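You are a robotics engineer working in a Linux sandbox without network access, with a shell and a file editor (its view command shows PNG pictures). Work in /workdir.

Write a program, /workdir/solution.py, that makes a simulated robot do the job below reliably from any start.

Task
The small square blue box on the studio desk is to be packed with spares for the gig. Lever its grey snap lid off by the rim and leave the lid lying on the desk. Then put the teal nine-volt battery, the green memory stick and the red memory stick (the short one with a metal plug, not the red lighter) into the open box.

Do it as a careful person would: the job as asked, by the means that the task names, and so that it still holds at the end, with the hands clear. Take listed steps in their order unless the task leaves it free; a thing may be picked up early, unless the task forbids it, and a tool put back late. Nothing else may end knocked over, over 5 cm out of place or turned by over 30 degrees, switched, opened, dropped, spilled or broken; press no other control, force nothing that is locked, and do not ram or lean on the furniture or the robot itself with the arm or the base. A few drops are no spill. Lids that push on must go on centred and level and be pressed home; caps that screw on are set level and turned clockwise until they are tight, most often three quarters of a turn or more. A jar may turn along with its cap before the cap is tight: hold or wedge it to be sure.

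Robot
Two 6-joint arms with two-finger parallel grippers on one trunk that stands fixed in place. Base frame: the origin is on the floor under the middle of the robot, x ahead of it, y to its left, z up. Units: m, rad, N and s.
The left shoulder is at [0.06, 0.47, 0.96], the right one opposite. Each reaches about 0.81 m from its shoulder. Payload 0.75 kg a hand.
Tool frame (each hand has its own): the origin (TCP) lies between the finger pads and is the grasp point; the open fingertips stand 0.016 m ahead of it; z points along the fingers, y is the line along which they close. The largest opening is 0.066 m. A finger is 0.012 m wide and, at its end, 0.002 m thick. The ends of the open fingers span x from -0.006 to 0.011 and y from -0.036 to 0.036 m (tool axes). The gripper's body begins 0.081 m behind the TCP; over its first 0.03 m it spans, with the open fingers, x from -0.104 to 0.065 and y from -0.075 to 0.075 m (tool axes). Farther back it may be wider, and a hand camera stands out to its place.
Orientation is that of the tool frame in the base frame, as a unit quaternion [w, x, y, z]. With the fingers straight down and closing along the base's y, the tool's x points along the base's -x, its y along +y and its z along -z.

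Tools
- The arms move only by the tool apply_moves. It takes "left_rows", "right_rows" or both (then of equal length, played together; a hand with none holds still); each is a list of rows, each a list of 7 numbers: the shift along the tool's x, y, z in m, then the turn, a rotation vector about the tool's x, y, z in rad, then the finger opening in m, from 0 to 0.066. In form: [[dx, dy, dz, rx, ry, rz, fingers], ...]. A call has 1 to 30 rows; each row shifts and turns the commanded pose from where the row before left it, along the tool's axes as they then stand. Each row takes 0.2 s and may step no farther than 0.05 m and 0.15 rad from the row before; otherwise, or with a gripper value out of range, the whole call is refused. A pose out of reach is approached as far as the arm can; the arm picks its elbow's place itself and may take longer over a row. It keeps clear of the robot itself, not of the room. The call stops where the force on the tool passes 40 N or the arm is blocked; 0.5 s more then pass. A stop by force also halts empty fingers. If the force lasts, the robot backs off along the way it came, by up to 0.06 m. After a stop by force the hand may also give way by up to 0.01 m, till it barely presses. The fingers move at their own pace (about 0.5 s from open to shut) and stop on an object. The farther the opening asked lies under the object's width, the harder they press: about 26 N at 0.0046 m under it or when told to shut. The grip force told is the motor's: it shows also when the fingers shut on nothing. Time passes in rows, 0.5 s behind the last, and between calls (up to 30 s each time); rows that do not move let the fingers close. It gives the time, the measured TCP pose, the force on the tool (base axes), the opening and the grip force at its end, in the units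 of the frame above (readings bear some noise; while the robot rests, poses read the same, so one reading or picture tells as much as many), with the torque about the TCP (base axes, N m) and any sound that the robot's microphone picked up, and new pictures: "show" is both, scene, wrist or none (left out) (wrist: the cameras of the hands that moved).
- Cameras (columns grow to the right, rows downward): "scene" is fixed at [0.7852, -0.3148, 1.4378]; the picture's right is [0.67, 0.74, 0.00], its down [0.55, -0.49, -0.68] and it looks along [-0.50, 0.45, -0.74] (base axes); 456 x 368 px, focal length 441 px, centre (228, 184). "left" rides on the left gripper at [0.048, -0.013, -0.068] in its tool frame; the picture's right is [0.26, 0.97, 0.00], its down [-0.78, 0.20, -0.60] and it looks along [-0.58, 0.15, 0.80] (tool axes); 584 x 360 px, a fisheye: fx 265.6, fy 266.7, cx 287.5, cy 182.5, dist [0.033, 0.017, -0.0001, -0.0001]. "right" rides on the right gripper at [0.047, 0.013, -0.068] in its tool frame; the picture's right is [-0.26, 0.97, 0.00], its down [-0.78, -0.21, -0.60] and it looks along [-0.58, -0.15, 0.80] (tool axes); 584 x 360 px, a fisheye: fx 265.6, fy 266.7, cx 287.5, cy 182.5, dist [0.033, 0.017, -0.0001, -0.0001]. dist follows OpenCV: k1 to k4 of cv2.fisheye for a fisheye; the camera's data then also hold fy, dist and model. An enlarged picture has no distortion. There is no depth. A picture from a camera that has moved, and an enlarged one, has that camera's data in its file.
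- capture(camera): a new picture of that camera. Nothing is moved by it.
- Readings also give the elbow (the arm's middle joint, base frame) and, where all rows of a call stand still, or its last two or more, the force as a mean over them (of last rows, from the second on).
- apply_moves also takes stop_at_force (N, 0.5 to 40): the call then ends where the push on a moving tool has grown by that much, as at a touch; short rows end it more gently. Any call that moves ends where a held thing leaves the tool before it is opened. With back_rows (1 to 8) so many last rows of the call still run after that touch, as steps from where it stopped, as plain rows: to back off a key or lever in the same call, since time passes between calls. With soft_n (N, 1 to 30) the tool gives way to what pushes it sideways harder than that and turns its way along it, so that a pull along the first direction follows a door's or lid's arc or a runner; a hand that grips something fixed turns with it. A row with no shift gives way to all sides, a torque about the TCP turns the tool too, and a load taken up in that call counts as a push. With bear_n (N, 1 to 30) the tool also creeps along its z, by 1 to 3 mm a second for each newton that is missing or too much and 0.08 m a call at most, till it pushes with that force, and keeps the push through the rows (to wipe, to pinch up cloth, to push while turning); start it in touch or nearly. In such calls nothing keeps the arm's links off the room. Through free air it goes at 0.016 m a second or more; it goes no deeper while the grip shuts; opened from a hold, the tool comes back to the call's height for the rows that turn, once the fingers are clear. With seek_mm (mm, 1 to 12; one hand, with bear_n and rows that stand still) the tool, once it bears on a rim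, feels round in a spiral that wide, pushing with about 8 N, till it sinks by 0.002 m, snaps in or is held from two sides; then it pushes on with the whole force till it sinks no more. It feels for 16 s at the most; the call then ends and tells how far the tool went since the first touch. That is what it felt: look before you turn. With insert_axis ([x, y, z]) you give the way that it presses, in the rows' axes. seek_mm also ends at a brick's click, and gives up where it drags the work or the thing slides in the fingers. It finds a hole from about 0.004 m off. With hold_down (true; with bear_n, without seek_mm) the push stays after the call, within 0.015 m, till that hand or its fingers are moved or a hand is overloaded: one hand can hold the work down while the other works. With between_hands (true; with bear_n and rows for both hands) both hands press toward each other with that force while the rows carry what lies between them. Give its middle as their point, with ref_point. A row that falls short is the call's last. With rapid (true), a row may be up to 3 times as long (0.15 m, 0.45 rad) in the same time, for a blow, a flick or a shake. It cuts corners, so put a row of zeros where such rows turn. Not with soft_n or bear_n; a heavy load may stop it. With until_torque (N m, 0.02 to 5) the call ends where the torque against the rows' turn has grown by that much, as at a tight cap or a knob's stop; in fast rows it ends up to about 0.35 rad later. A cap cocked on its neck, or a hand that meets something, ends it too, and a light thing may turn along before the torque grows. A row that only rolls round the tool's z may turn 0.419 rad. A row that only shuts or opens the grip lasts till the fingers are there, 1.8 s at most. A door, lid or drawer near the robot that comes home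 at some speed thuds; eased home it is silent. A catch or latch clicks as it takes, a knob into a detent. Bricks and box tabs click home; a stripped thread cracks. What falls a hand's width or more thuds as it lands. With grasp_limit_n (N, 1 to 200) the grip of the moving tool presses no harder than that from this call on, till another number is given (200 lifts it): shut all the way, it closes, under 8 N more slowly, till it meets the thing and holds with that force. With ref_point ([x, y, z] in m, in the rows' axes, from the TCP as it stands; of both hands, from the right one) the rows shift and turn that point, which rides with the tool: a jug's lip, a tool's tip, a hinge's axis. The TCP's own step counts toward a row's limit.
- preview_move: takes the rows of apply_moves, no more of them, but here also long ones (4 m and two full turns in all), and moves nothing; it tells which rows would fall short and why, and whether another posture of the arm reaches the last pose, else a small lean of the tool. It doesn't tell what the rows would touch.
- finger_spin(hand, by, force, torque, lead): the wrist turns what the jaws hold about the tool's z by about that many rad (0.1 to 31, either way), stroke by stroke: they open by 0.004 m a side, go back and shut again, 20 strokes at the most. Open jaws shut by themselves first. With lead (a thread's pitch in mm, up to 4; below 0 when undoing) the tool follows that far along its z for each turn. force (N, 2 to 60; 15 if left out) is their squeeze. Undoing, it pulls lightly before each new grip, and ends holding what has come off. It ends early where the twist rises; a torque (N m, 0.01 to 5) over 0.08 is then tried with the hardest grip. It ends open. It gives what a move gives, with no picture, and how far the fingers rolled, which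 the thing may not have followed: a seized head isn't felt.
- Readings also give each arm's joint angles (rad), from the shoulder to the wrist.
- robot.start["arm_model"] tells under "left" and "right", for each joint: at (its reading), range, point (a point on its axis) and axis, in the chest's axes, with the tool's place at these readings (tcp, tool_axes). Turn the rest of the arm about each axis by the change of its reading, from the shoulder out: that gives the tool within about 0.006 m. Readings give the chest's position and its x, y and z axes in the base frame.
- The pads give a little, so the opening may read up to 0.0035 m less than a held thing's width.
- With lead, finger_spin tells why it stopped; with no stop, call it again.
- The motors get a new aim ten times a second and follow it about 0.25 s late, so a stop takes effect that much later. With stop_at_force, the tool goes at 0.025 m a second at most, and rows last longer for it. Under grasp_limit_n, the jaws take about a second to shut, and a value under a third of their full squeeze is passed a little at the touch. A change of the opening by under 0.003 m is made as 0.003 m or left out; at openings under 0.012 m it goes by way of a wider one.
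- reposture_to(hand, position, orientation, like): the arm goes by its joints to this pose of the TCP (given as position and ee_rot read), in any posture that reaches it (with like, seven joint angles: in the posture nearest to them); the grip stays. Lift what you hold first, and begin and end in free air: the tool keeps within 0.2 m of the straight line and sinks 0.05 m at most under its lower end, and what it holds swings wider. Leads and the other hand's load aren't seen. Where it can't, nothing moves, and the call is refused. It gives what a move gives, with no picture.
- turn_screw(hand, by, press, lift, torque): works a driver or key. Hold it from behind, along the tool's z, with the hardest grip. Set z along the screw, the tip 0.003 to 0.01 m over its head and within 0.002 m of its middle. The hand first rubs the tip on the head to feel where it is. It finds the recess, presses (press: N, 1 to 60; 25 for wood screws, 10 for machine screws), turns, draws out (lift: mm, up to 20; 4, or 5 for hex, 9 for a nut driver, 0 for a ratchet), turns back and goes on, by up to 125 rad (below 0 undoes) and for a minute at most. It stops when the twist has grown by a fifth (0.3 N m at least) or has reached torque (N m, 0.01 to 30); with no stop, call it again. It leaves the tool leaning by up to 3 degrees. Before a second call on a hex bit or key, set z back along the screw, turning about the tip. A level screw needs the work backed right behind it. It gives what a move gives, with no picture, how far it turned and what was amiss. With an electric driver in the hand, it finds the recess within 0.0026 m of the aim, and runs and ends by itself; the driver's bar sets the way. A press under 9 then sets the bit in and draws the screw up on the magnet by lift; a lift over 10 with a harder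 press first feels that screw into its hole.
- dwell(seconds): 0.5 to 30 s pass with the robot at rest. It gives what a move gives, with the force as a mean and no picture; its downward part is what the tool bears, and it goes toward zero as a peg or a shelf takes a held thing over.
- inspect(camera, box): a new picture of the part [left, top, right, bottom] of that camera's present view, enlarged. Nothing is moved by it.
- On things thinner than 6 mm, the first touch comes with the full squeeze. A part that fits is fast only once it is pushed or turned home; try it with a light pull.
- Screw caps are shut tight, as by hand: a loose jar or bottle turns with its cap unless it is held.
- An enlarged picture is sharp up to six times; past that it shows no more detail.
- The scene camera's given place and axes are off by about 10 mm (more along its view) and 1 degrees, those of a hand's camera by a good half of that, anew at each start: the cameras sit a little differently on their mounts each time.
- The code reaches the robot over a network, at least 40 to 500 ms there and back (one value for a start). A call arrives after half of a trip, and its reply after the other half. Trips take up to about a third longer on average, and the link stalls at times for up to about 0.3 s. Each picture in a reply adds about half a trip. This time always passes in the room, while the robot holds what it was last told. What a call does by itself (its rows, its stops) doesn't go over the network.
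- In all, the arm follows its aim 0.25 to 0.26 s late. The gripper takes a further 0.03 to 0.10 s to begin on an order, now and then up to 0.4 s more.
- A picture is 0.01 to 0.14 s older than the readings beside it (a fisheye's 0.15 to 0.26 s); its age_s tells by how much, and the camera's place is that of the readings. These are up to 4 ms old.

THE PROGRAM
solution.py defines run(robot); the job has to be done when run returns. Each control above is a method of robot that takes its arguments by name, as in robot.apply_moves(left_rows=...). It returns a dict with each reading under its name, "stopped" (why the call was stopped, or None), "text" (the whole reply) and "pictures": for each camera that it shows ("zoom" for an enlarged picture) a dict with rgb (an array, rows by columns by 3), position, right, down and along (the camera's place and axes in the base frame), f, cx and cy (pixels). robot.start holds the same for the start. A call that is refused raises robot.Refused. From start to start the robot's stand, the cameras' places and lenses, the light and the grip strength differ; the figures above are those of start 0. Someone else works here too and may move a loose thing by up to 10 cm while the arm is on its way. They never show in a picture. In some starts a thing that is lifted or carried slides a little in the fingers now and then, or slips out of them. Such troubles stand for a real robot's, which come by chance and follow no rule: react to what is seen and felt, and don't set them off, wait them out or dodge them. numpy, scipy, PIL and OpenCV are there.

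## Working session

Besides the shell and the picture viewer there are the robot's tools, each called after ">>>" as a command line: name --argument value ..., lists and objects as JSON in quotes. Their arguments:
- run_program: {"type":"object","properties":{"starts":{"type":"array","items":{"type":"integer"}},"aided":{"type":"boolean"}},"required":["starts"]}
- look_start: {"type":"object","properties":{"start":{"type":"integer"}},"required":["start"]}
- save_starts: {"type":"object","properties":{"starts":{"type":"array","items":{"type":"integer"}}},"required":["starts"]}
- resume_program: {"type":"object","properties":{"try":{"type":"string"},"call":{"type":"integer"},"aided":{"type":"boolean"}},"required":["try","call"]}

Start 0 reads:
time: 0.0
left_position: [0.3322, 0.1238, 1.0397]
left_ee_rot: [-0.004, 0.0, 1.0, 0.006]
left_ft_force: [0.0, -0.3, 0.0]
left_moment: [-0.02, 0.0, 0.02]
left_gripper_width: 0.066
left_finger_force: 0.0
left_joint angles: [0.904, 0.293, 0.0, 1.246, 0.0, 1.618, 0.904]
left_elbow: [0.149, 0.3571, 1.2301]
right_position: [0.335, -0.1133, 0.978]
right_ee_rot: [-0.002, -0.001, 1.0, -0.004]
right_ft_force: [-0.2, -0.4, -0.2]
right_moment: [0.06, -0.04, 0.01]
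right_gripper_width: 0.066
right_finger_force: 0.1
right_joint angles: [0.915, 0.34, 0.0, 1.382, -0.002, 1.429, 0.913]
right_elbow: [0.1551, -0.3459, 1.2231]
chest position: [-0.0001, 0.0, 0.9598]
chest axes: [[1.0, -0.0002, 0.0], [0.0002, 1.0, 0.0], [0.0, 0.0, 1.0]]
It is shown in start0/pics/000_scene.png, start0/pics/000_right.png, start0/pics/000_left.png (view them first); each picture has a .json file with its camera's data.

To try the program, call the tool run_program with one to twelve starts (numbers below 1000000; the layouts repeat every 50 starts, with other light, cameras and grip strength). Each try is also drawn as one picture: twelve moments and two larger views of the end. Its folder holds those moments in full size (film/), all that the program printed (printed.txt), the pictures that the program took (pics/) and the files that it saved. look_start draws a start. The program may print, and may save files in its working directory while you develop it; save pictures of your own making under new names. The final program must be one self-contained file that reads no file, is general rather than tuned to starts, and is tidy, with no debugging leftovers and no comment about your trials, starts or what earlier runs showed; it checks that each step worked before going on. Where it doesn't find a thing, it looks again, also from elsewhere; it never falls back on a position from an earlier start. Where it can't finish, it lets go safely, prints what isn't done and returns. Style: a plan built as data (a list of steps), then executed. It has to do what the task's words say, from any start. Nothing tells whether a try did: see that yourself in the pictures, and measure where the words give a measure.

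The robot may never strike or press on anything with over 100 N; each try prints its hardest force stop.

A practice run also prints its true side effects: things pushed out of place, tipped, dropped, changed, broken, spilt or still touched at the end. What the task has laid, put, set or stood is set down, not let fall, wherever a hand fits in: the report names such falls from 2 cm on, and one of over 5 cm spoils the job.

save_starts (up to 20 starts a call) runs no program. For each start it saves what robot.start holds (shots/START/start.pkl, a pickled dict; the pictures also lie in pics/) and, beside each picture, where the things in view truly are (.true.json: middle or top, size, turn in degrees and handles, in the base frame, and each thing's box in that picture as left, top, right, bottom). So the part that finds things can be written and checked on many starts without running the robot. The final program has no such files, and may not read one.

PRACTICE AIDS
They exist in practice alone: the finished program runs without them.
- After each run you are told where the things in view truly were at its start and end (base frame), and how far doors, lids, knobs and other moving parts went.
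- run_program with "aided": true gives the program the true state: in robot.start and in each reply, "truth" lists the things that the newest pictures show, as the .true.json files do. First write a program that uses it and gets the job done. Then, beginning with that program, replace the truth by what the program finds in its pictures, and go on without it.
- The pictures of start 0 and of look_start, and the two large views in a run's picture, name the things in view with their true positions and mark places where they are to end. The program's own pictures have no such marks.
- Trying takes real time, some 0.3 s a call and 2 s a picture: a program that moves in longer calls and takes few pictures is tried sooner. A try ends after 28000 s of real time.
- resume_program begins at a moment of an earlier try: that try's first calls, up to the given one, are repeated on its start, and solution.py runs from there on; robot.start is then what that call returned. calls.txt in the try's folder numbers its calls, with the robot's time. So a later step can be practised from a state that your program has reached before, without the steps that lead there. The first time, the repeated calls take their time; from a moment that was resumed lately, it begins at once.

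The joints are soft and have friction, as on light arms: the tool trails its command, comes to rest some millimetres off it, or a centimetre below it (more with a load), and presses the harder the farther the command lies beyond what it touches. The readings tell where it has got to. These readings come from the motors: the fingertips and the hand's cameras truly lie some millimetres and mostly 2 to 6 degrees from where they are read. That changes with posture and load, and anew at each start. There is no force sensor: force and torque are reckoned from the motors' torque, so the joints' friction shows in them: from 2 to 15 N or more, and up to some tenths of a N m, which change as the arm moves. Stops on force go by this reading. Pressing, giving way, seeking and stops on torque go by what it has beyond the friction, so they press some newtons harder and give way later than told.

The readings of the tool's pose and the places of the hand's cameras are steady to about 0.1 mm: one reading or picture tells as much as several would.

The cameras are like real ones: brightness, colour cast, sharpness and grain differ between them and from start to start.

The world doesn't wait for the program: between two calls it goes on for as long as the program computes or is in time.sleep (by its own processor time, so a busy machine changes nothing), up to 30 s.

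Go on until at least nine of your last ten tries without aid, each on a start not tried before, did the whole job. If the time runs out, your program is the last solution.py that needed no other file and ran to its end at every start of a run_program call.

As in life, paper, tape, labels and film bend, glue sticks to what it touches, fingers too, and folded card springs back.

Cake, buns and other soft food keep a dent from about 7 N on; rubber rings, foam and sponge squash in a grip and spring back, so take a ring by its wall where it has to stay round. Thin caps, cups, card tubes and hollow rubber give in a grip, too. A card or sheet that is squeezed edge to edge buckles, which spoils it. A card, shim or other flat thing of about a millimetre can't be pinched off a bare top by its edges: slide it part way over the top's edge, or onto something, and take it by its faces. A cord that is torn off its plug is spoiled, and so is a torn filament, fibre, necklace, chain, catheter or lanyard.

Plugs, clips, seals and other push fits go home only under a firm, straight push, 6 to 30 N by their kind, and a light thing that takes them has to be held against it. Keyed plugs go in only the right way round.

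```bash
cd /workdir; ls -laR . | head -50; cat start0/pics/*.json; nproc; free -g; python3 -c "import cv2, scipy, numpy; print(cv2.__version__, scipy.__version__, numpy.__version__)"; pip list 2>/dev/null
```

```text
.:
total 16
drwxr-xr-x  4 agent agent 4096 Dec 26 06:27 .
drwxr-xr-x 22 root  root  4096 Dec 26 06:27 ..
drwxr-xr-x  2 agent agent 4096 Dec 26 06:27 pics
drwxr-xr-x  3 agent agent 4096 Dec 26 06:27 start0

./pics:
total 8
drwxr-xr-x 2 agent agent 4096 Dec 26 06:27 .
drwxr-xr-x 4 agent agent 4096 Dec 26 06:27 ..

./start0:
total 12
drwxr-xr-x 3 agent agent 4096 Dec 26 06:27 .
drwxr-xr-x 4 agent agent 4096 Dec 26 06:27 ..
drwxr-xr-x 2 agent agent 4096 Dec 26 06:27 pics

./start0/pics:
total 868
drwxr-xr-x 2 agent agent   4096 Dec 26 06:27 .
drwxr-xr-x 3 agent agent   4096 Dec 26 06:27 ..
-rw-r--r-- 1 agent agent    272 Jan  1  1970 000_left.json
-rw-r--r-- 1 agent agent 276462 Jan  1  1970 000_left.png
-rw-r--r-- 1 agent agent    276 Jan  1  1970 000_right.json
-rw-r--r-- 1 agent agent 311864 Jan  1  1970 000_right.png
-rw-r--r-- 1 agent agent    198 Jan  1  1970 000_scene.json
-rw-r--r-- 1 agent agent 270532 Jan  1  1970 000_scene.png
{"position": [0.2855, 0.1098, 1.1076], "right": [-0.2564, 0.9664, 0.016], "down": [0.7809, 0.1973, 0.5927], "along": [0.5696, 0.1645, -0.8053], "f": 265.6, "cx": 287.5, "cy": 182.5, "fy": 266.7, "dist": [0.033, 0.017, -0.0001, -0.0001], "model": "fisheye", "age_s": 0.227}{"position": [0.2882, -0.1006, 1.0457], "right": [0.2535, 0.9673, -0.0081], "down": [0.7785, -0.1991, 0.5952], "along": [0.5742, -0.1572, -0.8035], "f": 265.6, "cx": 287.5, "cy": 182.5, "fy": 266.7, "dist": [0.033, 0.017, -0.0001, -0.0001], "model": "fisheye", "age_s": 0.223}{"position": [0.7852, -0.3148, 1.4378], "right": [0.6679, 0.7443, 0.0], "down": [0.5473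, -0.4911, -0.6776], "along": [-0.5044, 0.4526, -0.7354], "f": 440.7, "cx": 228.0, "cy": 184.0, "age_s": 0.111}2
               total        used        free      shared  buff/cache   available
Mem:               3           0           3           0           0           3
Swap:              0           0           0
4.12.0 1.16.1 2.3.5
```

View /workdir/start0/pics/000_scene.png

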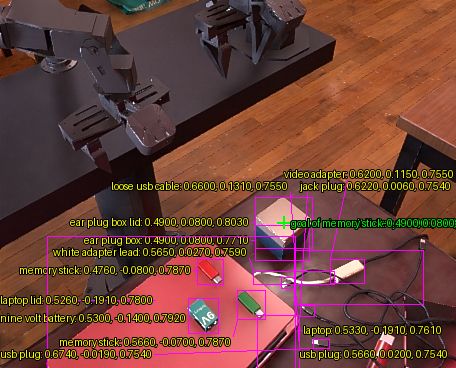

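View /workdir/start0/pics/000_right.png

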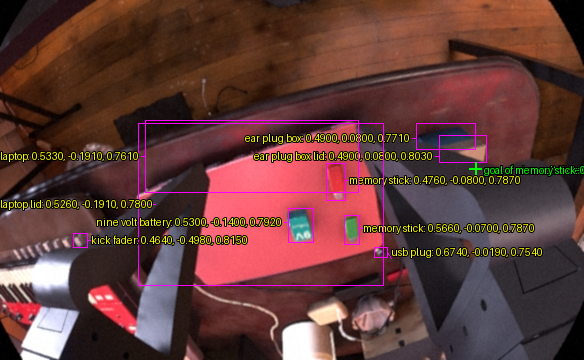

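View /workdir/start0/pics/000_left.png

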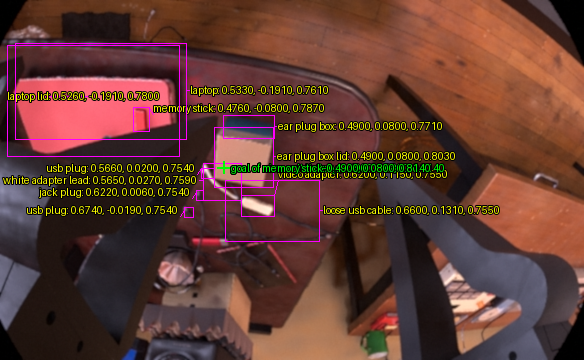

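>>> save_starts --starts '[0,1,2,3,4,5,6,7,8,9,10,11,12,13,14,15,16,17,18,19]'

```text
shots/0: start.pkl, pics/000_scene.true.json, pics/000_right.true.json, pics/000_left.true.json
shots/1: start.pkl, pics/000_scene.true.json, pics/000_right.true.json, pics/000_left.true.json
shots/2: start.pkl, pics/000_scene.true.json, pics/000_right.true.json, pics/000_left.true.json
shots/3: start.pkl, pics/000_scene.true.json, pics/000_right.true.json, pics/000_left.true.json
shots/4: start.pkl, pics/000_scene.true.json, pics/000_right.true.json, pics/000_left.true.json
shots/5: start.pkl, pics/000_scene.true.json, pics/000_right.true.json, pics/000_left.true.json
shots/6: start.pkl, pics/000_scene.true.json, pics/000_right.true.json, pics/000_left.true.json
shots/7: start.pkl, pics/000_scene.true.json, pics/000_right.true.json, pics/000_left.true.json
shots/8: start.pkl, pics/000_scene.true.json, pics/000_right.true.json, pics/000_left.true.json
shots/9: start.pkl, pics/000_scene.true.json, pics/000_right.true.json, pics/000_left.true.json
shots/10: start.pkl, pics/000_scene.true.json, pics/000_right.true.json, pics/000_left.true.json
shots/11: start.pkl, pics/000_scene.true.json, pics/000_right.true.json, pics/000_left.true.json
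shots/12: start.pkl, pics/000_scene.true.json, pics/000_right.true.json, pics/000_left.true.json
shots/13: start.pkl, pics/000_scene.true.json, pics/000_right.true.json, pics/000_left.true.json
shots/14: start.pkl, pics/000_scene.true.json, pics/000_right.true.json, pics/000_left.true.json
shots/15: start.pkl, pics/000_scene.true.json, pics/000_right.true.json, pics/000_left.true.json
shots/16: start.pkl, pics/000_scene.true.json, pics/000_right.true.json, pics/000_left.true.json
shots/17: start.pkl, pics/000_scene.true.json, pics/000_right.true.json, pics/000_left.true.json
shots/18: start.pkl, pics/000_scene.true.json, pics/000_right.true.json, pics/000_left.true.json
shots/19: start.pkl, pics/000_scene.true.json, pics/000_right.true.json, pics/000_left.true.json
```

>>> look_start --start 1

```text
time: 0.0
left_position: [0.4126, 0.2855, 1.0172]
left_ee_rot: [-0.005, 0.0, 1.0, 0.002]
left_ft_force: [0.6, 0.8, 0.3]
left_moment: [0.0, -0.04, 0.01]
left_gripper_width: 0.066
left_finger_force: 0.1
left_joint angles: [0.482, 0.145, 0.0, 1.531, 0.002, 1.478, 0.48]
left_elbow: [0.1511, 0.4229, 1.2481]
right_position: [0.3302, -0.1275, 1.0055]
right_ee_rot: [-0.004, 0.0, 1.0, -0.006]
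right_ft_force: [0.9, -0.8, -0.6]
right_moment: [-0.01, 0.0, -0.01]
right_gripper_width: 0.066
right_finger_force: 0.2
right_joint angles: [0.902, 0.281, 0.0, 1.377, 0.0, 1.497, 0.902]
right_elbow: [0.1469, -0.36, 1.2322]
chest position: [0.0001, -0.0, 0.9599]
chest axes: [[1.0, 0.0, 0.0], [0.0, 1.0, 0.0], [0.0, 0.0, 1.0]]
pictures: runs/002_start1/pics/000_scene.png, runs/002_start1/pics/000_right.png, runs/002_start1/pics/000_left.png
```

```bash
cd /workdir; ls -R shots/0; cat shots/0/pics/000_scene.true.json; echo; cat shots/0/pics/000_left.true.json; python3 -c "
import pickle
s=pickle.load(open('shots/0/start.pkl','rb'))
for k,v in s.items():
    if k=='pictures':
        for c,p in v.items(): print(c,{a:(b if a!='rgb' else b.shape) for a,b in p.items()})
    else: print(k,repr(v))
"
```

```text
shots/0:
pics
start.pkl

shots/0/pics:
000_left.json
000_left.png
000_left.true.json
000_right.json
000_right.png
000_right.true.json
000_scene.json
000_scene.png
000_scene.true.json
{"time_s": 0.0, "things": [{"name": "ear plug box", "centre": [0.49, 0.08, 0.771], "size": [0.07, 0.07, 0.042], "yaw": -90.0, "tilt": 0, "foot_top_z": [0.75, 0.792], "box": [255, 225, 309, 260]}, {"name": "nine volt battery", "centre": [0.53, -0.14, 0.792], "size": [0.026, 0.045, 0.017], "yaw": -90.0, "tilt": 0, "foot_top_z": [0.783, 0.8], "box": [188, 298, 218, 333]}, {"name": "memory stick", "centre": [0.476, -0.08, 0.787], "size": [0.018, 0.052, 0.008], "yaw": -90.0, "tilt": 0, "foot_top_z": [0.783, 0.791], "box": [197, 259, 223, 284]}, {"name": "memory stick", "centre": [0.566, -0.07, 0.787], "size": [0.018, 0.052, 0.008], "yaw": -90.0, "tilt": 0, "foot_top_z": [0.783, 0.791], "box": [237, 290, 265, 319]}, {"name": "ear plug box lid", "centre": [0.49, 0.08, 0.803], "size": [0.072, 0.072,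 0.022], "yaw": -90.0, "tilt": 0, "foot_top_z": [0.792, 0.814], "box": [255, 197, 312, 248]}, {"name": "laptop lid", "centre": [0.526, -0.191, 0.78], "handles": [[0.419, -0.199, 0.779]], "moves": "turns", "axis": [-0.07, 1.0, 0.0], "pivot": [0.64, -0.183, 0.776], "now": -0.0, "shut_open": [0.0, 103.0], "box": [47, 236, 295, 368]}, {"name": "laptop", "centre": [0.533, -0.191, 0.761], "size": [0.325, 0.227, 0.022], "yaw": -86.0, "tilt": 0, "foot_top_z": [0.75, 0.772], "box": [257, 315, 299, 368]}, {"name": "white adapter lead", "centre": [0.565, 0.027, 0.759], "corners": [[0.612, 0.085, 0.755], [0.612, 0.085, 0.755], [0.52, -0.016, 0.762], [0.521, -0.029, 0.762]], "top_z": 0.762, "box": [253, 271, 334, 284]}, {"name": "usb plug", "centre": [0.566, 0.02, 0.754], "size": [0.025, 0.011, 0.008], "yaw": 80.0, "tilt": 0, "foot_top_z": [0.75, 0.758], "box": [281, 277, 295, 288]}, {"name": "jack plug", "centre": [0.622, 0.006, 0.754], "size": [0.025, 0.008, 0.008], "yaw": 13.0, "tilt": 3, "foot_top_z": [0.75, 0.759], "box": [300, 305, 314, 316]}, {"name": "video adapter", "centre": [0.62, 0.115, 0.755], "size": [0.062, 0.022, 0.011], "yaw": 76.0, "tilt": 0, "foot_top_z": [0.75, 0.761], "box": [330, 259, 364, 283]}, {"name": "usb plug", "centre": [0.674, -0.019, 0.754], "size": [0.025, 0.011, 0.008], "yaw": 38.0, "tilt": 1, "foot_top_z": [0.75, 0.758], "box": [313, 339, 329, 348]}, {"name": "loose usb cable", "centre": [0.66, 0.131, 0.755], "corners": [[0.704, 0.202, 0.752], [0.683, 0.254, 0.754], [0.568, 0.032, 0.754], [0.568, 0.032, 0.754]], "top_z": 0.765, "box": [294, 250, 423, 304]}, {"name": "kick fader", "centre": [0.464, -0.498, 0.815], "handles": [[0.464, -0.498, 0.816]], "moves": "slides", "axis": [0.99, 0.0, 0.16], "now": -0.0, "shut_open": [0.0, 0.08]}]}
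{"time_s": 0.0, "things": [{"name": "ear plug box", "centre": [0.49, 0.08, 0.771], "size": [0.07, 0.07, 0.042], "yaw": -90.0, "tilt": 0, "foot_top_z": [0.75, 0.792], "box": [223, 115, 274, 138]}, {"name": "nine volt battery", "centre": [0.53, -0.14, 0.792], "size": [0.026, 0.045, 0.017], "yaw": -90.0, "tilt": 0, "foot_top_z": [0.783, 0.8]}, {"name": "memory stick", "centre": [0.476, -0.08, 0.787], "size": [0.018, 0.052, 0.008], "yaw": -90.0, "tilt": 0, "foot_top_z": [0.783, 0.791], "box": [133, 107, 149, 131]}, {"name": "memory stick", "centre": [0.566, -0.07, 0.787], "size": [0.018, 0.052, 0.008], "yaw": -90.0, "tilt": 0, "foot_top_z": [0.783, 0.791]}, {"name": "ear plug box lid", "centre": [0.49, 0.08, 0.803], "size": [0.072, 0.072, 0.022], "yaw": -90.0, "tilt": 0, "foot_top_z": [0.792, 0.814], "box": [214, 127, 273, 187]}, {"name": "laptop lid", "centre": [0.526, -0.191, 0.78], "handles": [[0.419, -0.199, 0.779]], "moves": "turns", "axis": [-0.07, 1.0, 0.0], "pivot": [0.64, -0.183, 0.776], "now": -0.0, "shut_open": [0.0, 103.0], "box": [7, 45, 179, 156]}, {"name": "laptop", "centre": [0.533, -0.191, 0.761], "size": [0.325, 0.227, 0.022], "yaw": -86.0, "tilt": 0, "foot_top_z": [0.75, 0.772], "box": [15, 43, 186, 139]}, {"name": "white adapter lead", "centre": [0.565, 0.027, 0.759], "corners": [[0.612, 0.085, 0.755], [0.612, 0.085, 0.755], [0.52, -0.016, 0.762], [0.521, -0.029, 0.762]], "top_z": 0.762, "box": [203, 163, 241, 200]}, {"name": "usb plug", "centre": [0.566, 0.02, 0.754], "size": [0.025, 0.011, 0.008], "yaw": 80.0, "tilt": 0, "foot_top_z": [0.75, 0.758], "box": [201, 168, 214, 178]}, {"name": "jack plug", "centre": [0.622, 0.006, 0.754], "size": [0.025, 0.008, 0.008], "yaw": 13.0, "tilt": 3, "foot_top_z": [0.75, 0.759], "box": [196, 190, 203, 200]}, {"name":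 "video adapter", "centre": [0.62, 0.115, 0.755], "size": [0.062, 0.022, 0.011], "yaw": 76.0, "tilt": 0, "foot_top_z": [0.75, 0.761], "box": [241, 195, 274, 216]}, {"name": "usb plug", "centre": [0.674, -0.019, 0.754], "size": [0.025, 0.011, 0.008], "yaw": 38.0, "tilt": 1, "foot_top_z": [0.75, 0.758], "box": [184, 207, 193, 217]}, {"name": "loose usb cable", "centre": [0.66, 0.131, 0.755], "corners": [[0.704, 0.202, 0.752], [0.683, 0.254, 0.754], [0.568, 0.032, 0.754], [0.568, 0.032, 0.754]], "top_z": 0.765, "box": [225, 180, 319, 241]}, {"name": "kick fader", "centre": [0.464, -0.498, 0.815], "handles": [[0.464, -0.498, 0.816]], "moves": "slides", "axis": [0.99, 0.0, 0.16], "now": -0.0, "shut_open": [0.0, 0.08]}]}stopped None
text 'time: 0.0\nleft_position: [0.3322, 0.1238, 1.0397]\nleft_ee_rot: [-0.004, 0.0, 1.0, 0.006]\nleft_ft_force: [0.0, -0.3, 0.0]\nleft_moment: [-0.02, 0.0, 0.02]\nleft_gripper_width: 0.066\nleft_finger_force: 0.0\nleft_joint angles: [0.904, 0.293, 0.0, 1.246, 0.0, 1.618, 0.904]\nleft_elbow: [0.149, 0.3571, 1.2301]\nright_position: [0.335, -0.1133, 0.978]\nright_ee_rot: [-0.002, -0.001, 1.0, -0.004]\nright_ft_force: [-0.2, -0.4, -0.2]\nright_moment: [0.06, -0.04, 0.01]\nright_gripper_width: 0.066\nright_finger_force: 0.1\nright_joint angles: [0.915, 0.34, 0.0, 1.382, -0.002, 1.429, 0.913]\nright_elbow: [0.1551, -0.3459, 1.2231]\nchest position: [-0.0001, 0.0, 0.9598]\nchest axes: [[1.0, -0.0002, 0.0], [0.0002, 1.0, 0.0], [0.0, 0.0, 1.0]]'
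time 0.0
left_position [0.3322, 0.1238, 1.0397]
left_ee_rot [-0.004, 0.0, 1.0, 0.006]
left_ft_force [0.0, -0.3, 0.0]
left_moment [-0.02, 0.0, 0.02]
left_gripper_width 0.066
left_finger_force 0.0
left_joint angles [0.904, 0.293, 0.0, 1.246, 0.0, 1.618, 0.904]
left_elbow [0.149, 0.3571, 1.2301]
right_position [0.335, -0.1133, 0.978]
right_ee_rot [-0.002, -0.001, 1.0, -0.004]
right_ft_force [-0.2, -0.4, -0.2]
right_moment [0.06, -0.04, 0.01]
right_gripper_width 0.066
right_finger_force 0.1
right_joint angles [0.915, 0.34, 0.0, 1.382, -0.002, 1.429, 0.913]
right_elbow [0.1551, -0.3459, 1.2231]
chest position [-0.0001, 0.0, 0.9598]
chest axes [[1.0, -0.0002, 0.0], [0.0002, 1.0, 0.0], [0.0, 0.0, 1.0]]
scene {'position': array([ 0.7852, -0.3148,  1.4378]), 'right': array([0.6679, 0.7443, 0.    ]), 'down': array([ 0.5473, -0.4911, -0.6776]), 'along': array([-0.5044,  0.4526, -0.7354]), 'f': 440.7, 'cx': 228.0, 'cy': 184.0, 'age_s': 0.111, 'rgb': (368, 456, 3)}
right {'position': array([ 0.2882, -0.1006,  1.0457]), 'right': array([ 0.2535,  0.9673, -0.0081]), 'down': array([ 0.7785, -0.1991,  0.5952]), 'along': array([ 0.5742, -0.1572, -0.8035]), 'f': 265.6, 'cx': 287.5, 'cy': 182.5, 'fy': 266.7, 'dist': array([ 0.033 ,  0.017 , -0.0001, -0.0001]), 'model': 'fisheye', 'age_s': 0.223, 'rgb': (360, 584, 3)}
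left {'position': array([0.2855, 0.1098, 1.1076]), 'right': array([-0.2564,  0.9664,  0.016 ]), 'down': array([0.7809, 0.1973, 0.5927]), 'along': array([ 0.5696,  0.1645, -0.8053]), 'f': 265.6, 'cx': 287.5, 'cy': 182.5, 'fy': 266.7, 'dist': array([ 0.033 ,  0.017 , -0.0001, -0.0001]), 'model': 'fisheye', 'age_s': 0.227, 'rgb': (360, 584, 3)}
arm_model {'left': {'at': [0.90478, 0.29322, 0.0, 1.24634, -0.00035, 1.61775, 0.90373], 'range': [[-3.05433, 3.05433], [-1.81514, 1.22173], [0.0, 0.0], [0.03491, 3.10669], [-3.05433, 3.05433], [-1.8326, 2.19911], [-3.05433, 3.05433]], 'point': [[0.06, 0.47, -0.048], [0.06, 0.47, 0.0], [0.06, 0.47, 0.0], [0.1488, 0.357, 0.27], [0.2723, 0.1998, 0.2763], [0.3341, 0.1212, 0.2794], [0.3331, 0.1226, 0.1747]], 'axis': [[0.0, 0.0, -1.0], [0.7863, 0.6179, 0.0], [0.0, 0.0, 0.0], [0.7863, 0.6179, 0.0], [-0.6176, 0.7859, -0.0313], [0.7863, 0.6179, 0.0003], [0.0095, -0.0125, 0.9999]], 'slides': [False, False, False, False, False, False, False], 'tcp': [0.3322, 0.1237, 0.0797], 'tool_axes': [[-1.0, 0.0002, 0.0087], [0.0003, 0.9999, 0.0125], [-0.0087, 0.0125, -0.9999]]}, 'right': {'at': [0.9149, 0.33964, 0.0, 1.38248, -0.00209, 1.42942, 0.91281], 'range': [[-3.05433, 3.05433], [-1.81514, 1.22173], [0.0, 0.0], [0.03491, 3.10669], [-3.05433, 3.05433], [-1.8326, 2.19911], [-3.05433, 3.05433]], 'point': [[0.06, -0.47, -0.0481], [0.06, -0.47, 0.0], [0.06, -0.47, 0.0], [0.1552, -0.3463, 0.263], [0.2758, -0.1896, 0.2329], [0.3361, -0.1113, 0.2178], [0.3356, -0.1122, 0.1131]], 'axis': [[0.0, 0.0, 1.0], [-0.7925, 0.6099, 0.0], [0.0, 0.0, 0.0], [-0.7925, 0.6099, 0.0], [0.6029, 0.7835, -0.1506], [-0.7927, 0.6096, -0.0022], [-0.0043, -0.0092, -0.9999]], 'slides': [False, False, False, False, False, False, False], 'tcp': [0.3353, -0.1131, 0.0181], 'tool_axes':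 [[-1.0, -0.0016, 0.0035], [-0.0016, 1.0, -0.0092], [-0.0035, -0.0092, -1.0]]}}
```

>>> save_starts --starts '[20,21,22,23,24,25,26,27,28,29,30,31,32,33,34,35,36,37,38,39]'

```text
shots/20: start.pkl, pics/000_scene.true.json, pics/000_right.true.json, pics/000_left.true.json
shots/21: start.pkl, pics/000_scene.true.json, pics/000_right.true.json, pics/000_left.true.json
shots/22: start.pkl, pics/000_scene.true.json, pics/000_right.true.json, pics/000_left.true.json
shots/23: start.pkl, pics/000_scene.true.json, pics/000_right.true.json, pics/000_left.true.json
shots/24: start.pkl, pics/000_scene.true.json, pics/000_right.true.json, pics/000_left.true.json
shots/25: start.pkl, pics/000_scene.true.json, pics/000_right.true.json, pics/000_left.true.json
shots/26: start.pkl, pics/000_scene.true.json, pics/000_right.true.json, pics/000_left.true.json
shots/27: start.pkl, pics/000_scene.true.json, pics/000_right.true.json, pics/000_left.true.json
shots/28: start.pkl, pics/000_scene.true.json, pics/000_right.true.json, pics/000_left.true.json
shots/29: start.pkl, pics/000_scene.true.json, pics/000_right.true.json, pics/000_left.true.json
shots/30: start.pkl, pics/000_scene.true.json, pics/000_right.true.json, pics/000_left.true.json
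shots/31: start.pkl, pics/000_scene.true.json, pics/000_right.true.json, pics/000_left.true.json
shots/32: start.pkl, pics/000_scene.true.json, pics/000_right.true.json, pics/000_left.true.json
shots/33: start.pkl, pics/000_scene.true.json, pics/000_right.true.json, pics/000_left.true.json
shots/34: start.pkl, pics/000_scene.true.json, pics/000_right.true.json, pics/000_left.true.json
shots/35: start.pkl, pics/000_scene.true.json, pics/000_right.true.json, pics/000_left.true.json
shots/36: start.pkl, pics/000_scene.true.json, pics/000_right.true.json, pics/000_left.true.json
shots/37: start.pkl, pics/000_scene.true.json, pics/000_right.true.json, pics/000_left.true.json
shots/38: start.pkl, pics/000_scene.true.json, pics/000_right.true.json, pics/000_left.true.json
shots/39: start.pkl, pics/000_scene.true.json, pics/000_right.true.json, pics/000_left.true.json
```

```bash
cd /workdir; mkdir -p dev viz; cat > dev/montage.py <<'E'
import pickle,sys,numpy as np,cv2
cam=sys.argv[1]; a,b=int(sys.argv[2]),int(sys.argv[3]); cols=int(sys.argv[4])
ims=[]
for s in range(a,b):
    d=pickle.load(open(f'shots/{s}/start.pkl','rb'))
    im=d['pictures'][cam]['rgb'][:,:,::-1].copy()
    cv2.putText(im,str(s),(5,20),0,0.7,(255,255,255),2)
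    ims.append(im)
while len(ims)%cols: ims.append(ims[0]*0)
cv2.imwrite(f'viz/m_{cam}_{a}.png',np.vstack([np.hstack(ims[i:i+cols]) for i in range(0,len(ims),cols)]))
E
python3 dev/montage.py scene 0 12 4; python3 dev/montage.py left 0 12 3;python3 dev/montage.py right 0 12 3
python3 - <<'E'
import json,pickle
for s in range(40):
    t=json.load(open(f'/workdir/shots/{s}/pics/000_scene.true.json'))['things']
    d=pickle.load(open(f'/workdir/shots/{s}/start.pkl','rb'))
    o=[]
    for x in t:
        if x['name'] in('ear plug box','nine volt battery','memory stick','laptop'):
            o.append(f"{x['name'][:3]} {x['centre']} {x['yaw']:.0f}")
    print(s,' | '.join(o))
names=set()
for s in range(40):
  for c in ('scene','left','right'):
    for x in json.load(open(f'/workdir/shots/{s}/pics/000_{c}.true.json'))['things']:
        names.add((x['name'],str(x.get('size'))))
for n in sorted(names): print(n)
E
```

```text
0 ear [0.49, 0.08, 0.771] -90 | nin [0.53, -0.14, 0.792] -90 | mem [0.476, -0.08, 0.787] -90 | mem [0.566, -0.07, 0.787] -90 | lap [0.533, -0.191, 0.761] -86
1 ear [0.49, 0.13, 0.771] -90 | nin [0.53, -0.09, 0.792] -90 | mem [0.476, -0.03, 0.787] -90 | mem [0.566, -0.02, 0.787] -90 | lap [0.533, -0.141, 0.761] -86
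2 ear [0.39, 0.08, 0.771] -90 | nin [0.43, -0.14, 0.792] -90 | mem [0.376, -0.08, 0.787] -90 | mem [0.466, -0.07, 0.787] -90 | lap [0.433, -0.191, 0.761] -86
3 ear [0.44, 0.13, 0.771] -90 | nin [0.48, -0.09, 0.792] -90 | mem [0.426, -0.03, 0.787] -90 | mem [0.516, -0.02, 0.787] -90 | lap [0.483, -0.141, 0.761] -86
4 ear [0.44, 0.03, 0.771] -90 | nin [0.48, -0.19, 0.792] -90 | mem [0.426, -0.13, 0.787] -90 | mem [0.516, -0.12, 0.787] -90 | lap [0.483, -0.241, 0.761] -86
5 ear [0.44, 0.08, 0.771] -90 | nin [0.48, -0.14, 0.792] -90 | mem [0.426, -0.08, 0.787] -90 | mem [0.516, -0.07, 0.787] -90 | lap [0.483, -0.191, 0.761] -86
6 ear [0.49, 0.08, 0.771] -90 | nin [0.53, -0.14, 0.792] -90 | mem [0.476, -0.08, 0.787] -90 | mem [0.566, -0.07, 0.787] -90 | lap [0.533, -0.191, 0.761] -86
7 ear [0.49, 0.13, 0.771] -90 | nin [0.53, -0.09, 0.792] -90 | mem [0.476, -0.03, 0.787] -90 | mem [0.566, -0.02, 0.787] -90 | lap [0.533, -0.141, 0.761] -86
8 ear [0.39, 0.08, 0.771] -90 | nin [0.43, -0.14, 0.792] -90 | mem [0.376, -0.08, 0.787] -90 | mem [0.466, -0.07, 0.787] -90 | lap [0.433, -0.191, 0.761] -86
9 ear [0.44, 0.13, 0.771] -90 | nin [0.48, -0.09, 0.792] -90 | mem [0.426, -0.03, 0.787] -90 | mem [0.516, -0.02, 0.787] -90 | lap [0.483, -0.141, 0.761] -86
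10 ear [0.44, 0.03, 0.771] -90 | nin [0.48, -0.19, 0.792] -90 | mem [0.426, -0.13, 0.787] -90 | mem [0.516, -0.12, 0.787] -90 | lap [0.483, -0.241, 0.761] -86
11 ear [0.44, 0.08, 0.771] -90 | nin [0.48, -0.14, 0.792] -90 | mem [0.426, -0.08, 0.787] -90 | mem [0.516, -0.07, 0.787] -90 | lap [0.483, -0.191, 0.761] -86
12 ear [0.49, 0.08, 0.771] -90 | nin [0.53, -0.14, 0.792] -90 | mem [0.476, -0.08, 0.787] -90 | mem [0.566, -0.07, 0.787] -90 | lap [0.533, -0.191, 0.761] -86
13 ear [0.49, 0.13, 0.771] -90 | nin [0.53, -0.09, 0.792] -90 | mem [0.476, -0.03, 0.787] -90 | mem [0.566, -0.02, 0.787] -90 | lap [0.533, -0.141, 0.761] -86
14 ear [0.39, 0.08, 0.771] -90 | nin [0.43, -0.14, 0.792] -90 | mem [0.376, -0.08, 0.787] -90 | mem [0.466, -0.07, 0.787] -90 | lap [0.433, -0.191, 0.761] -86
15 ear [0.44, 0.13, 0.771] -90 | nin [0.48, -0.09, 0.792] -90 | mem [0.426, -0.03, 0.787] -90 | mem [0.516, -0.02, 0.787] -90 | lap [0.483, -0.141, 0.761] -86
16 ear [0.44, 0.03, 0.771] -90 | nin [0.48, -0.19, 0.792] -90 | mem [0.426, -0.13, 0.787] -90 | mem [0.516, -0.12, 0.787] -90 | lap [0.483, -0.241, 0.761] -86
17 ear [0.44, 0.08, 0.771] -90 | nin [0.48, -0.14, 0.792] -90 | mem [0.426, -0.08, 0.787] -90 | mem [0.516, -0.07, 0.787] -90 | lap [0.483, -0.191, 0.761] -86
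18 ear [0.49, 0.08, 0.771] -90 | nin [0.53, -0.14, 0.792] -90 | mem [0.476, -0.08, 0.787] -90 | mem [0.566, -0.07, 0.787] -90 | lap [0.533, -0.191, 0.761] -86
19 ear [0.49, 0.13, 0.771] -90 | nin [0.53, -0.09, 0.792] -90 | mem [0.476, -0.03, 0.787] -90 | mem [0.566, -0.02, 0.787] -90 | lap [0.533, -0.141, 0.761] -86
20 ear [0.39, 0.08, 0.771] -90 | nin [0.43, -0.14, 0.792] -90 | mem [0.376, -0.08, 0.787] -90 | mem [0.466, -0.07, 0.787] -90 | lap [0.433, -0.191, 0.761] -86
21 ear [0.44, 0.13, 0.771] -90 | nin [0.48, -0.09, 0.792] -90 | mem [0.426, -0.03, 0.787] -90 | mem [0.516, -0.02, 0.787] -90 | lap [0.483, -0.141, 0.761] -86
22 ear [0.44, 0.03, 0.771] -90 | nin [0.48, -0.19, 0.792] -90 | mem [0.426, -0.13, 0.787] -90 | mem [0.516, -0.12, 0.787] -90 | lap [0.483, -0.241, 0.761] -86
23 ear [0.44, 0.08, 0.771] -90 | nin [0.48, -0.14, 0.792] -90 | mem [0.426, -0.08, 0.787] -90 | mem [0.516, -0.07, 0.787] -90 | lap [0.483, -0.191, 0.761] -86
24 ear [0.49, 0.08, 0.771] -90 | nin [0.53, -0.14, 0.792] -90 | mem [0.476, -0.08, 0.787] -90 | mem [0.566, -0.07, 0.787] -90 | lap [0.533, -0.191, 0.761] -86
25 ear [0.49, 0.13, 0.771] -90 | nin [0.53, -0.09, 0.792] -90 | mem [0.476, -0.03, 0.787] -90 | mem [0.566, -0.02, 0.787] -90 | lap [0.533, -0.141, 0.761] -86
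26 ear [0.39, 0.08, 0.771] -90 | nin [0.43, -0.14, 0.792] -90 | mem [0.376, -0.08, 0.787] -90 | mem [0.466, -0.07, 0.787] -90 | lap [0.433, -0.191, 0.761] -86
27 ear [0.44, 0.13, 0.771] -90 | nin [0.48, -0.09, 0.792] -90 | mem [0.426, -0.03, 0.787] -90 | mem [0.516, -0.02, 0.787] -90 | lap [0.483, -0.141, 0.761] -86
28 ear [0.44, 0.03, 0.771] -90 | nin [0.48, -0.19, 0.792] -90 | mem [0.426, -0.13, 0.787] -90 | mem [0.516, -0.12, 0.787] -90 | lap [0.483, -0.241, 0.761] -86
29 ear [0.44, 0.08, 0.771] -90 | nin [0.48, -0.14, 0.792] -90 | mem [0.426, -0.08, 0.787] -90 | mem [0.516, -0.07, 0.787] -90 | lap [0.483, -0.191, 0.761] -86
30 ear [0.49, 0.13, 0.771] -90 | nin [0.53, -0.09, 0.792] -90 | mem [0.476, -0.03, 0.787] -90 | mem [0.566, -0.02, 0.787] -90 | lap [0.533, -0.141, 0.761] -86
31 ear [0.39, 0.08, 0.771] -90 | nin [0.43, -0.14, 0.792] -90 | mem [0.376, -0.08, 0.787] -90 | mem [0.466, -0.07, 0.787] -90 | lap [0.433, -0.191, 0.761] -86
32 ear [0.44, 0.13, 0.771] -90 | nin [0.48, -0.09, 0.792] -90 | mem [0.426, -0.03, 0.787] -90 | mem [0.516, -0.02, 0.787] -90 | lap [0.483, -0.141, 0.761] -86
33 ear [0.44, 0.03, 0.771] -90 | nin [0.48, -0.19, 0.792] -90 | mem [0.426, -0.13, 0.787] -90 | mem [0.516, -0.12, 0.787] -90 | lap [0.483, -0.241, 0.761] -86
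34 ear [0.44, 0.08, 0.771] -90 | nin [0.48, -0.14, 0.792] -90 | mem [0.426, -0.08, 0.787] -90 | mem [0.516, -0.07, 0.787] -90 | lap [0.483, -0.191, 0.761] -86
35 ear [0.39, 0.08, 0.771] -90 | nin [0.43, -0.14, 0.792] -90 | mem [0.376, -0.08, 0.787] -90 | mem [0.466, -0.07, 0.787] -90 | lap [0.433, -0.191, 0.761] -86
36 ear [0.44, 0.13, 0.771] -90 | nin [0.48, -0.09, 0.792] -90 | mem [0.426, -0.03, 0.787] -90 | mem [0.516, -0.02, 0.787] -90 | lap [0.483, -0.141, 0.761] -86
37 ear [0.44, 0.03, 0.771] -90 | nin [0.48, -0.19, 0.792] -90 | mem [0.426, -0.13, 0.787] -90 | mem [0.516, -0.12, 0.787] -90 | lap [0.483, -0.241, 0.761] -86
38 ear [0.44, 0.08, 0.771] -90 | nin [0.48, -0.14, 0.792] -90 | mem [0.426, -0.08, 0.787] -90 | mem [0.516, -0.07, 0.787] -90 | lap [0.483, -0.191, 0.761] -86
39 ear [0.39, 0.08, 0.771] -90 | nin [0.43, -0.14, 0.792] -90 | mem [0.376, -0.08, 0.787] -90 | mem [0.466, -0.07, 0.787] -90 | lap [0.433, -0.191, 0.761] -86
('ear plug box', '[0.07, 0.07, 0.042]')
('ear plug box lid', '[0.072, 0.072, 0.022]')
('first f key', 'None')
('first f sharp key', 'None')
('first g key', 'None')
('jack plug', '[0.025, 0.008, 0.008]')
('kick fader', 'None')
('laptop', '[0.325, 0.227, 0.022]')
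('laptop lid', 'None')
('lighter', '[0.024, 0.078, 0.014]')
('loose audio cable', 'None')
('loose usb cable', 'None')
('memory stick', '[0.018, 0.052, 0.008]')
('nine volt battery', '[0.026, 0.045, 0.017]')
('red keyboard octave down button', 'None')
('snare fader', 'None')
('usb hub', '[0.1, 0.04, 0.02]')
('usb hub lead', 'None')
('usb plug', '[0.025, 0.011, 0.008]')
('video adapter', '[0.062, 0.022, 0.011]')
('white adapter lead', 'None')
```

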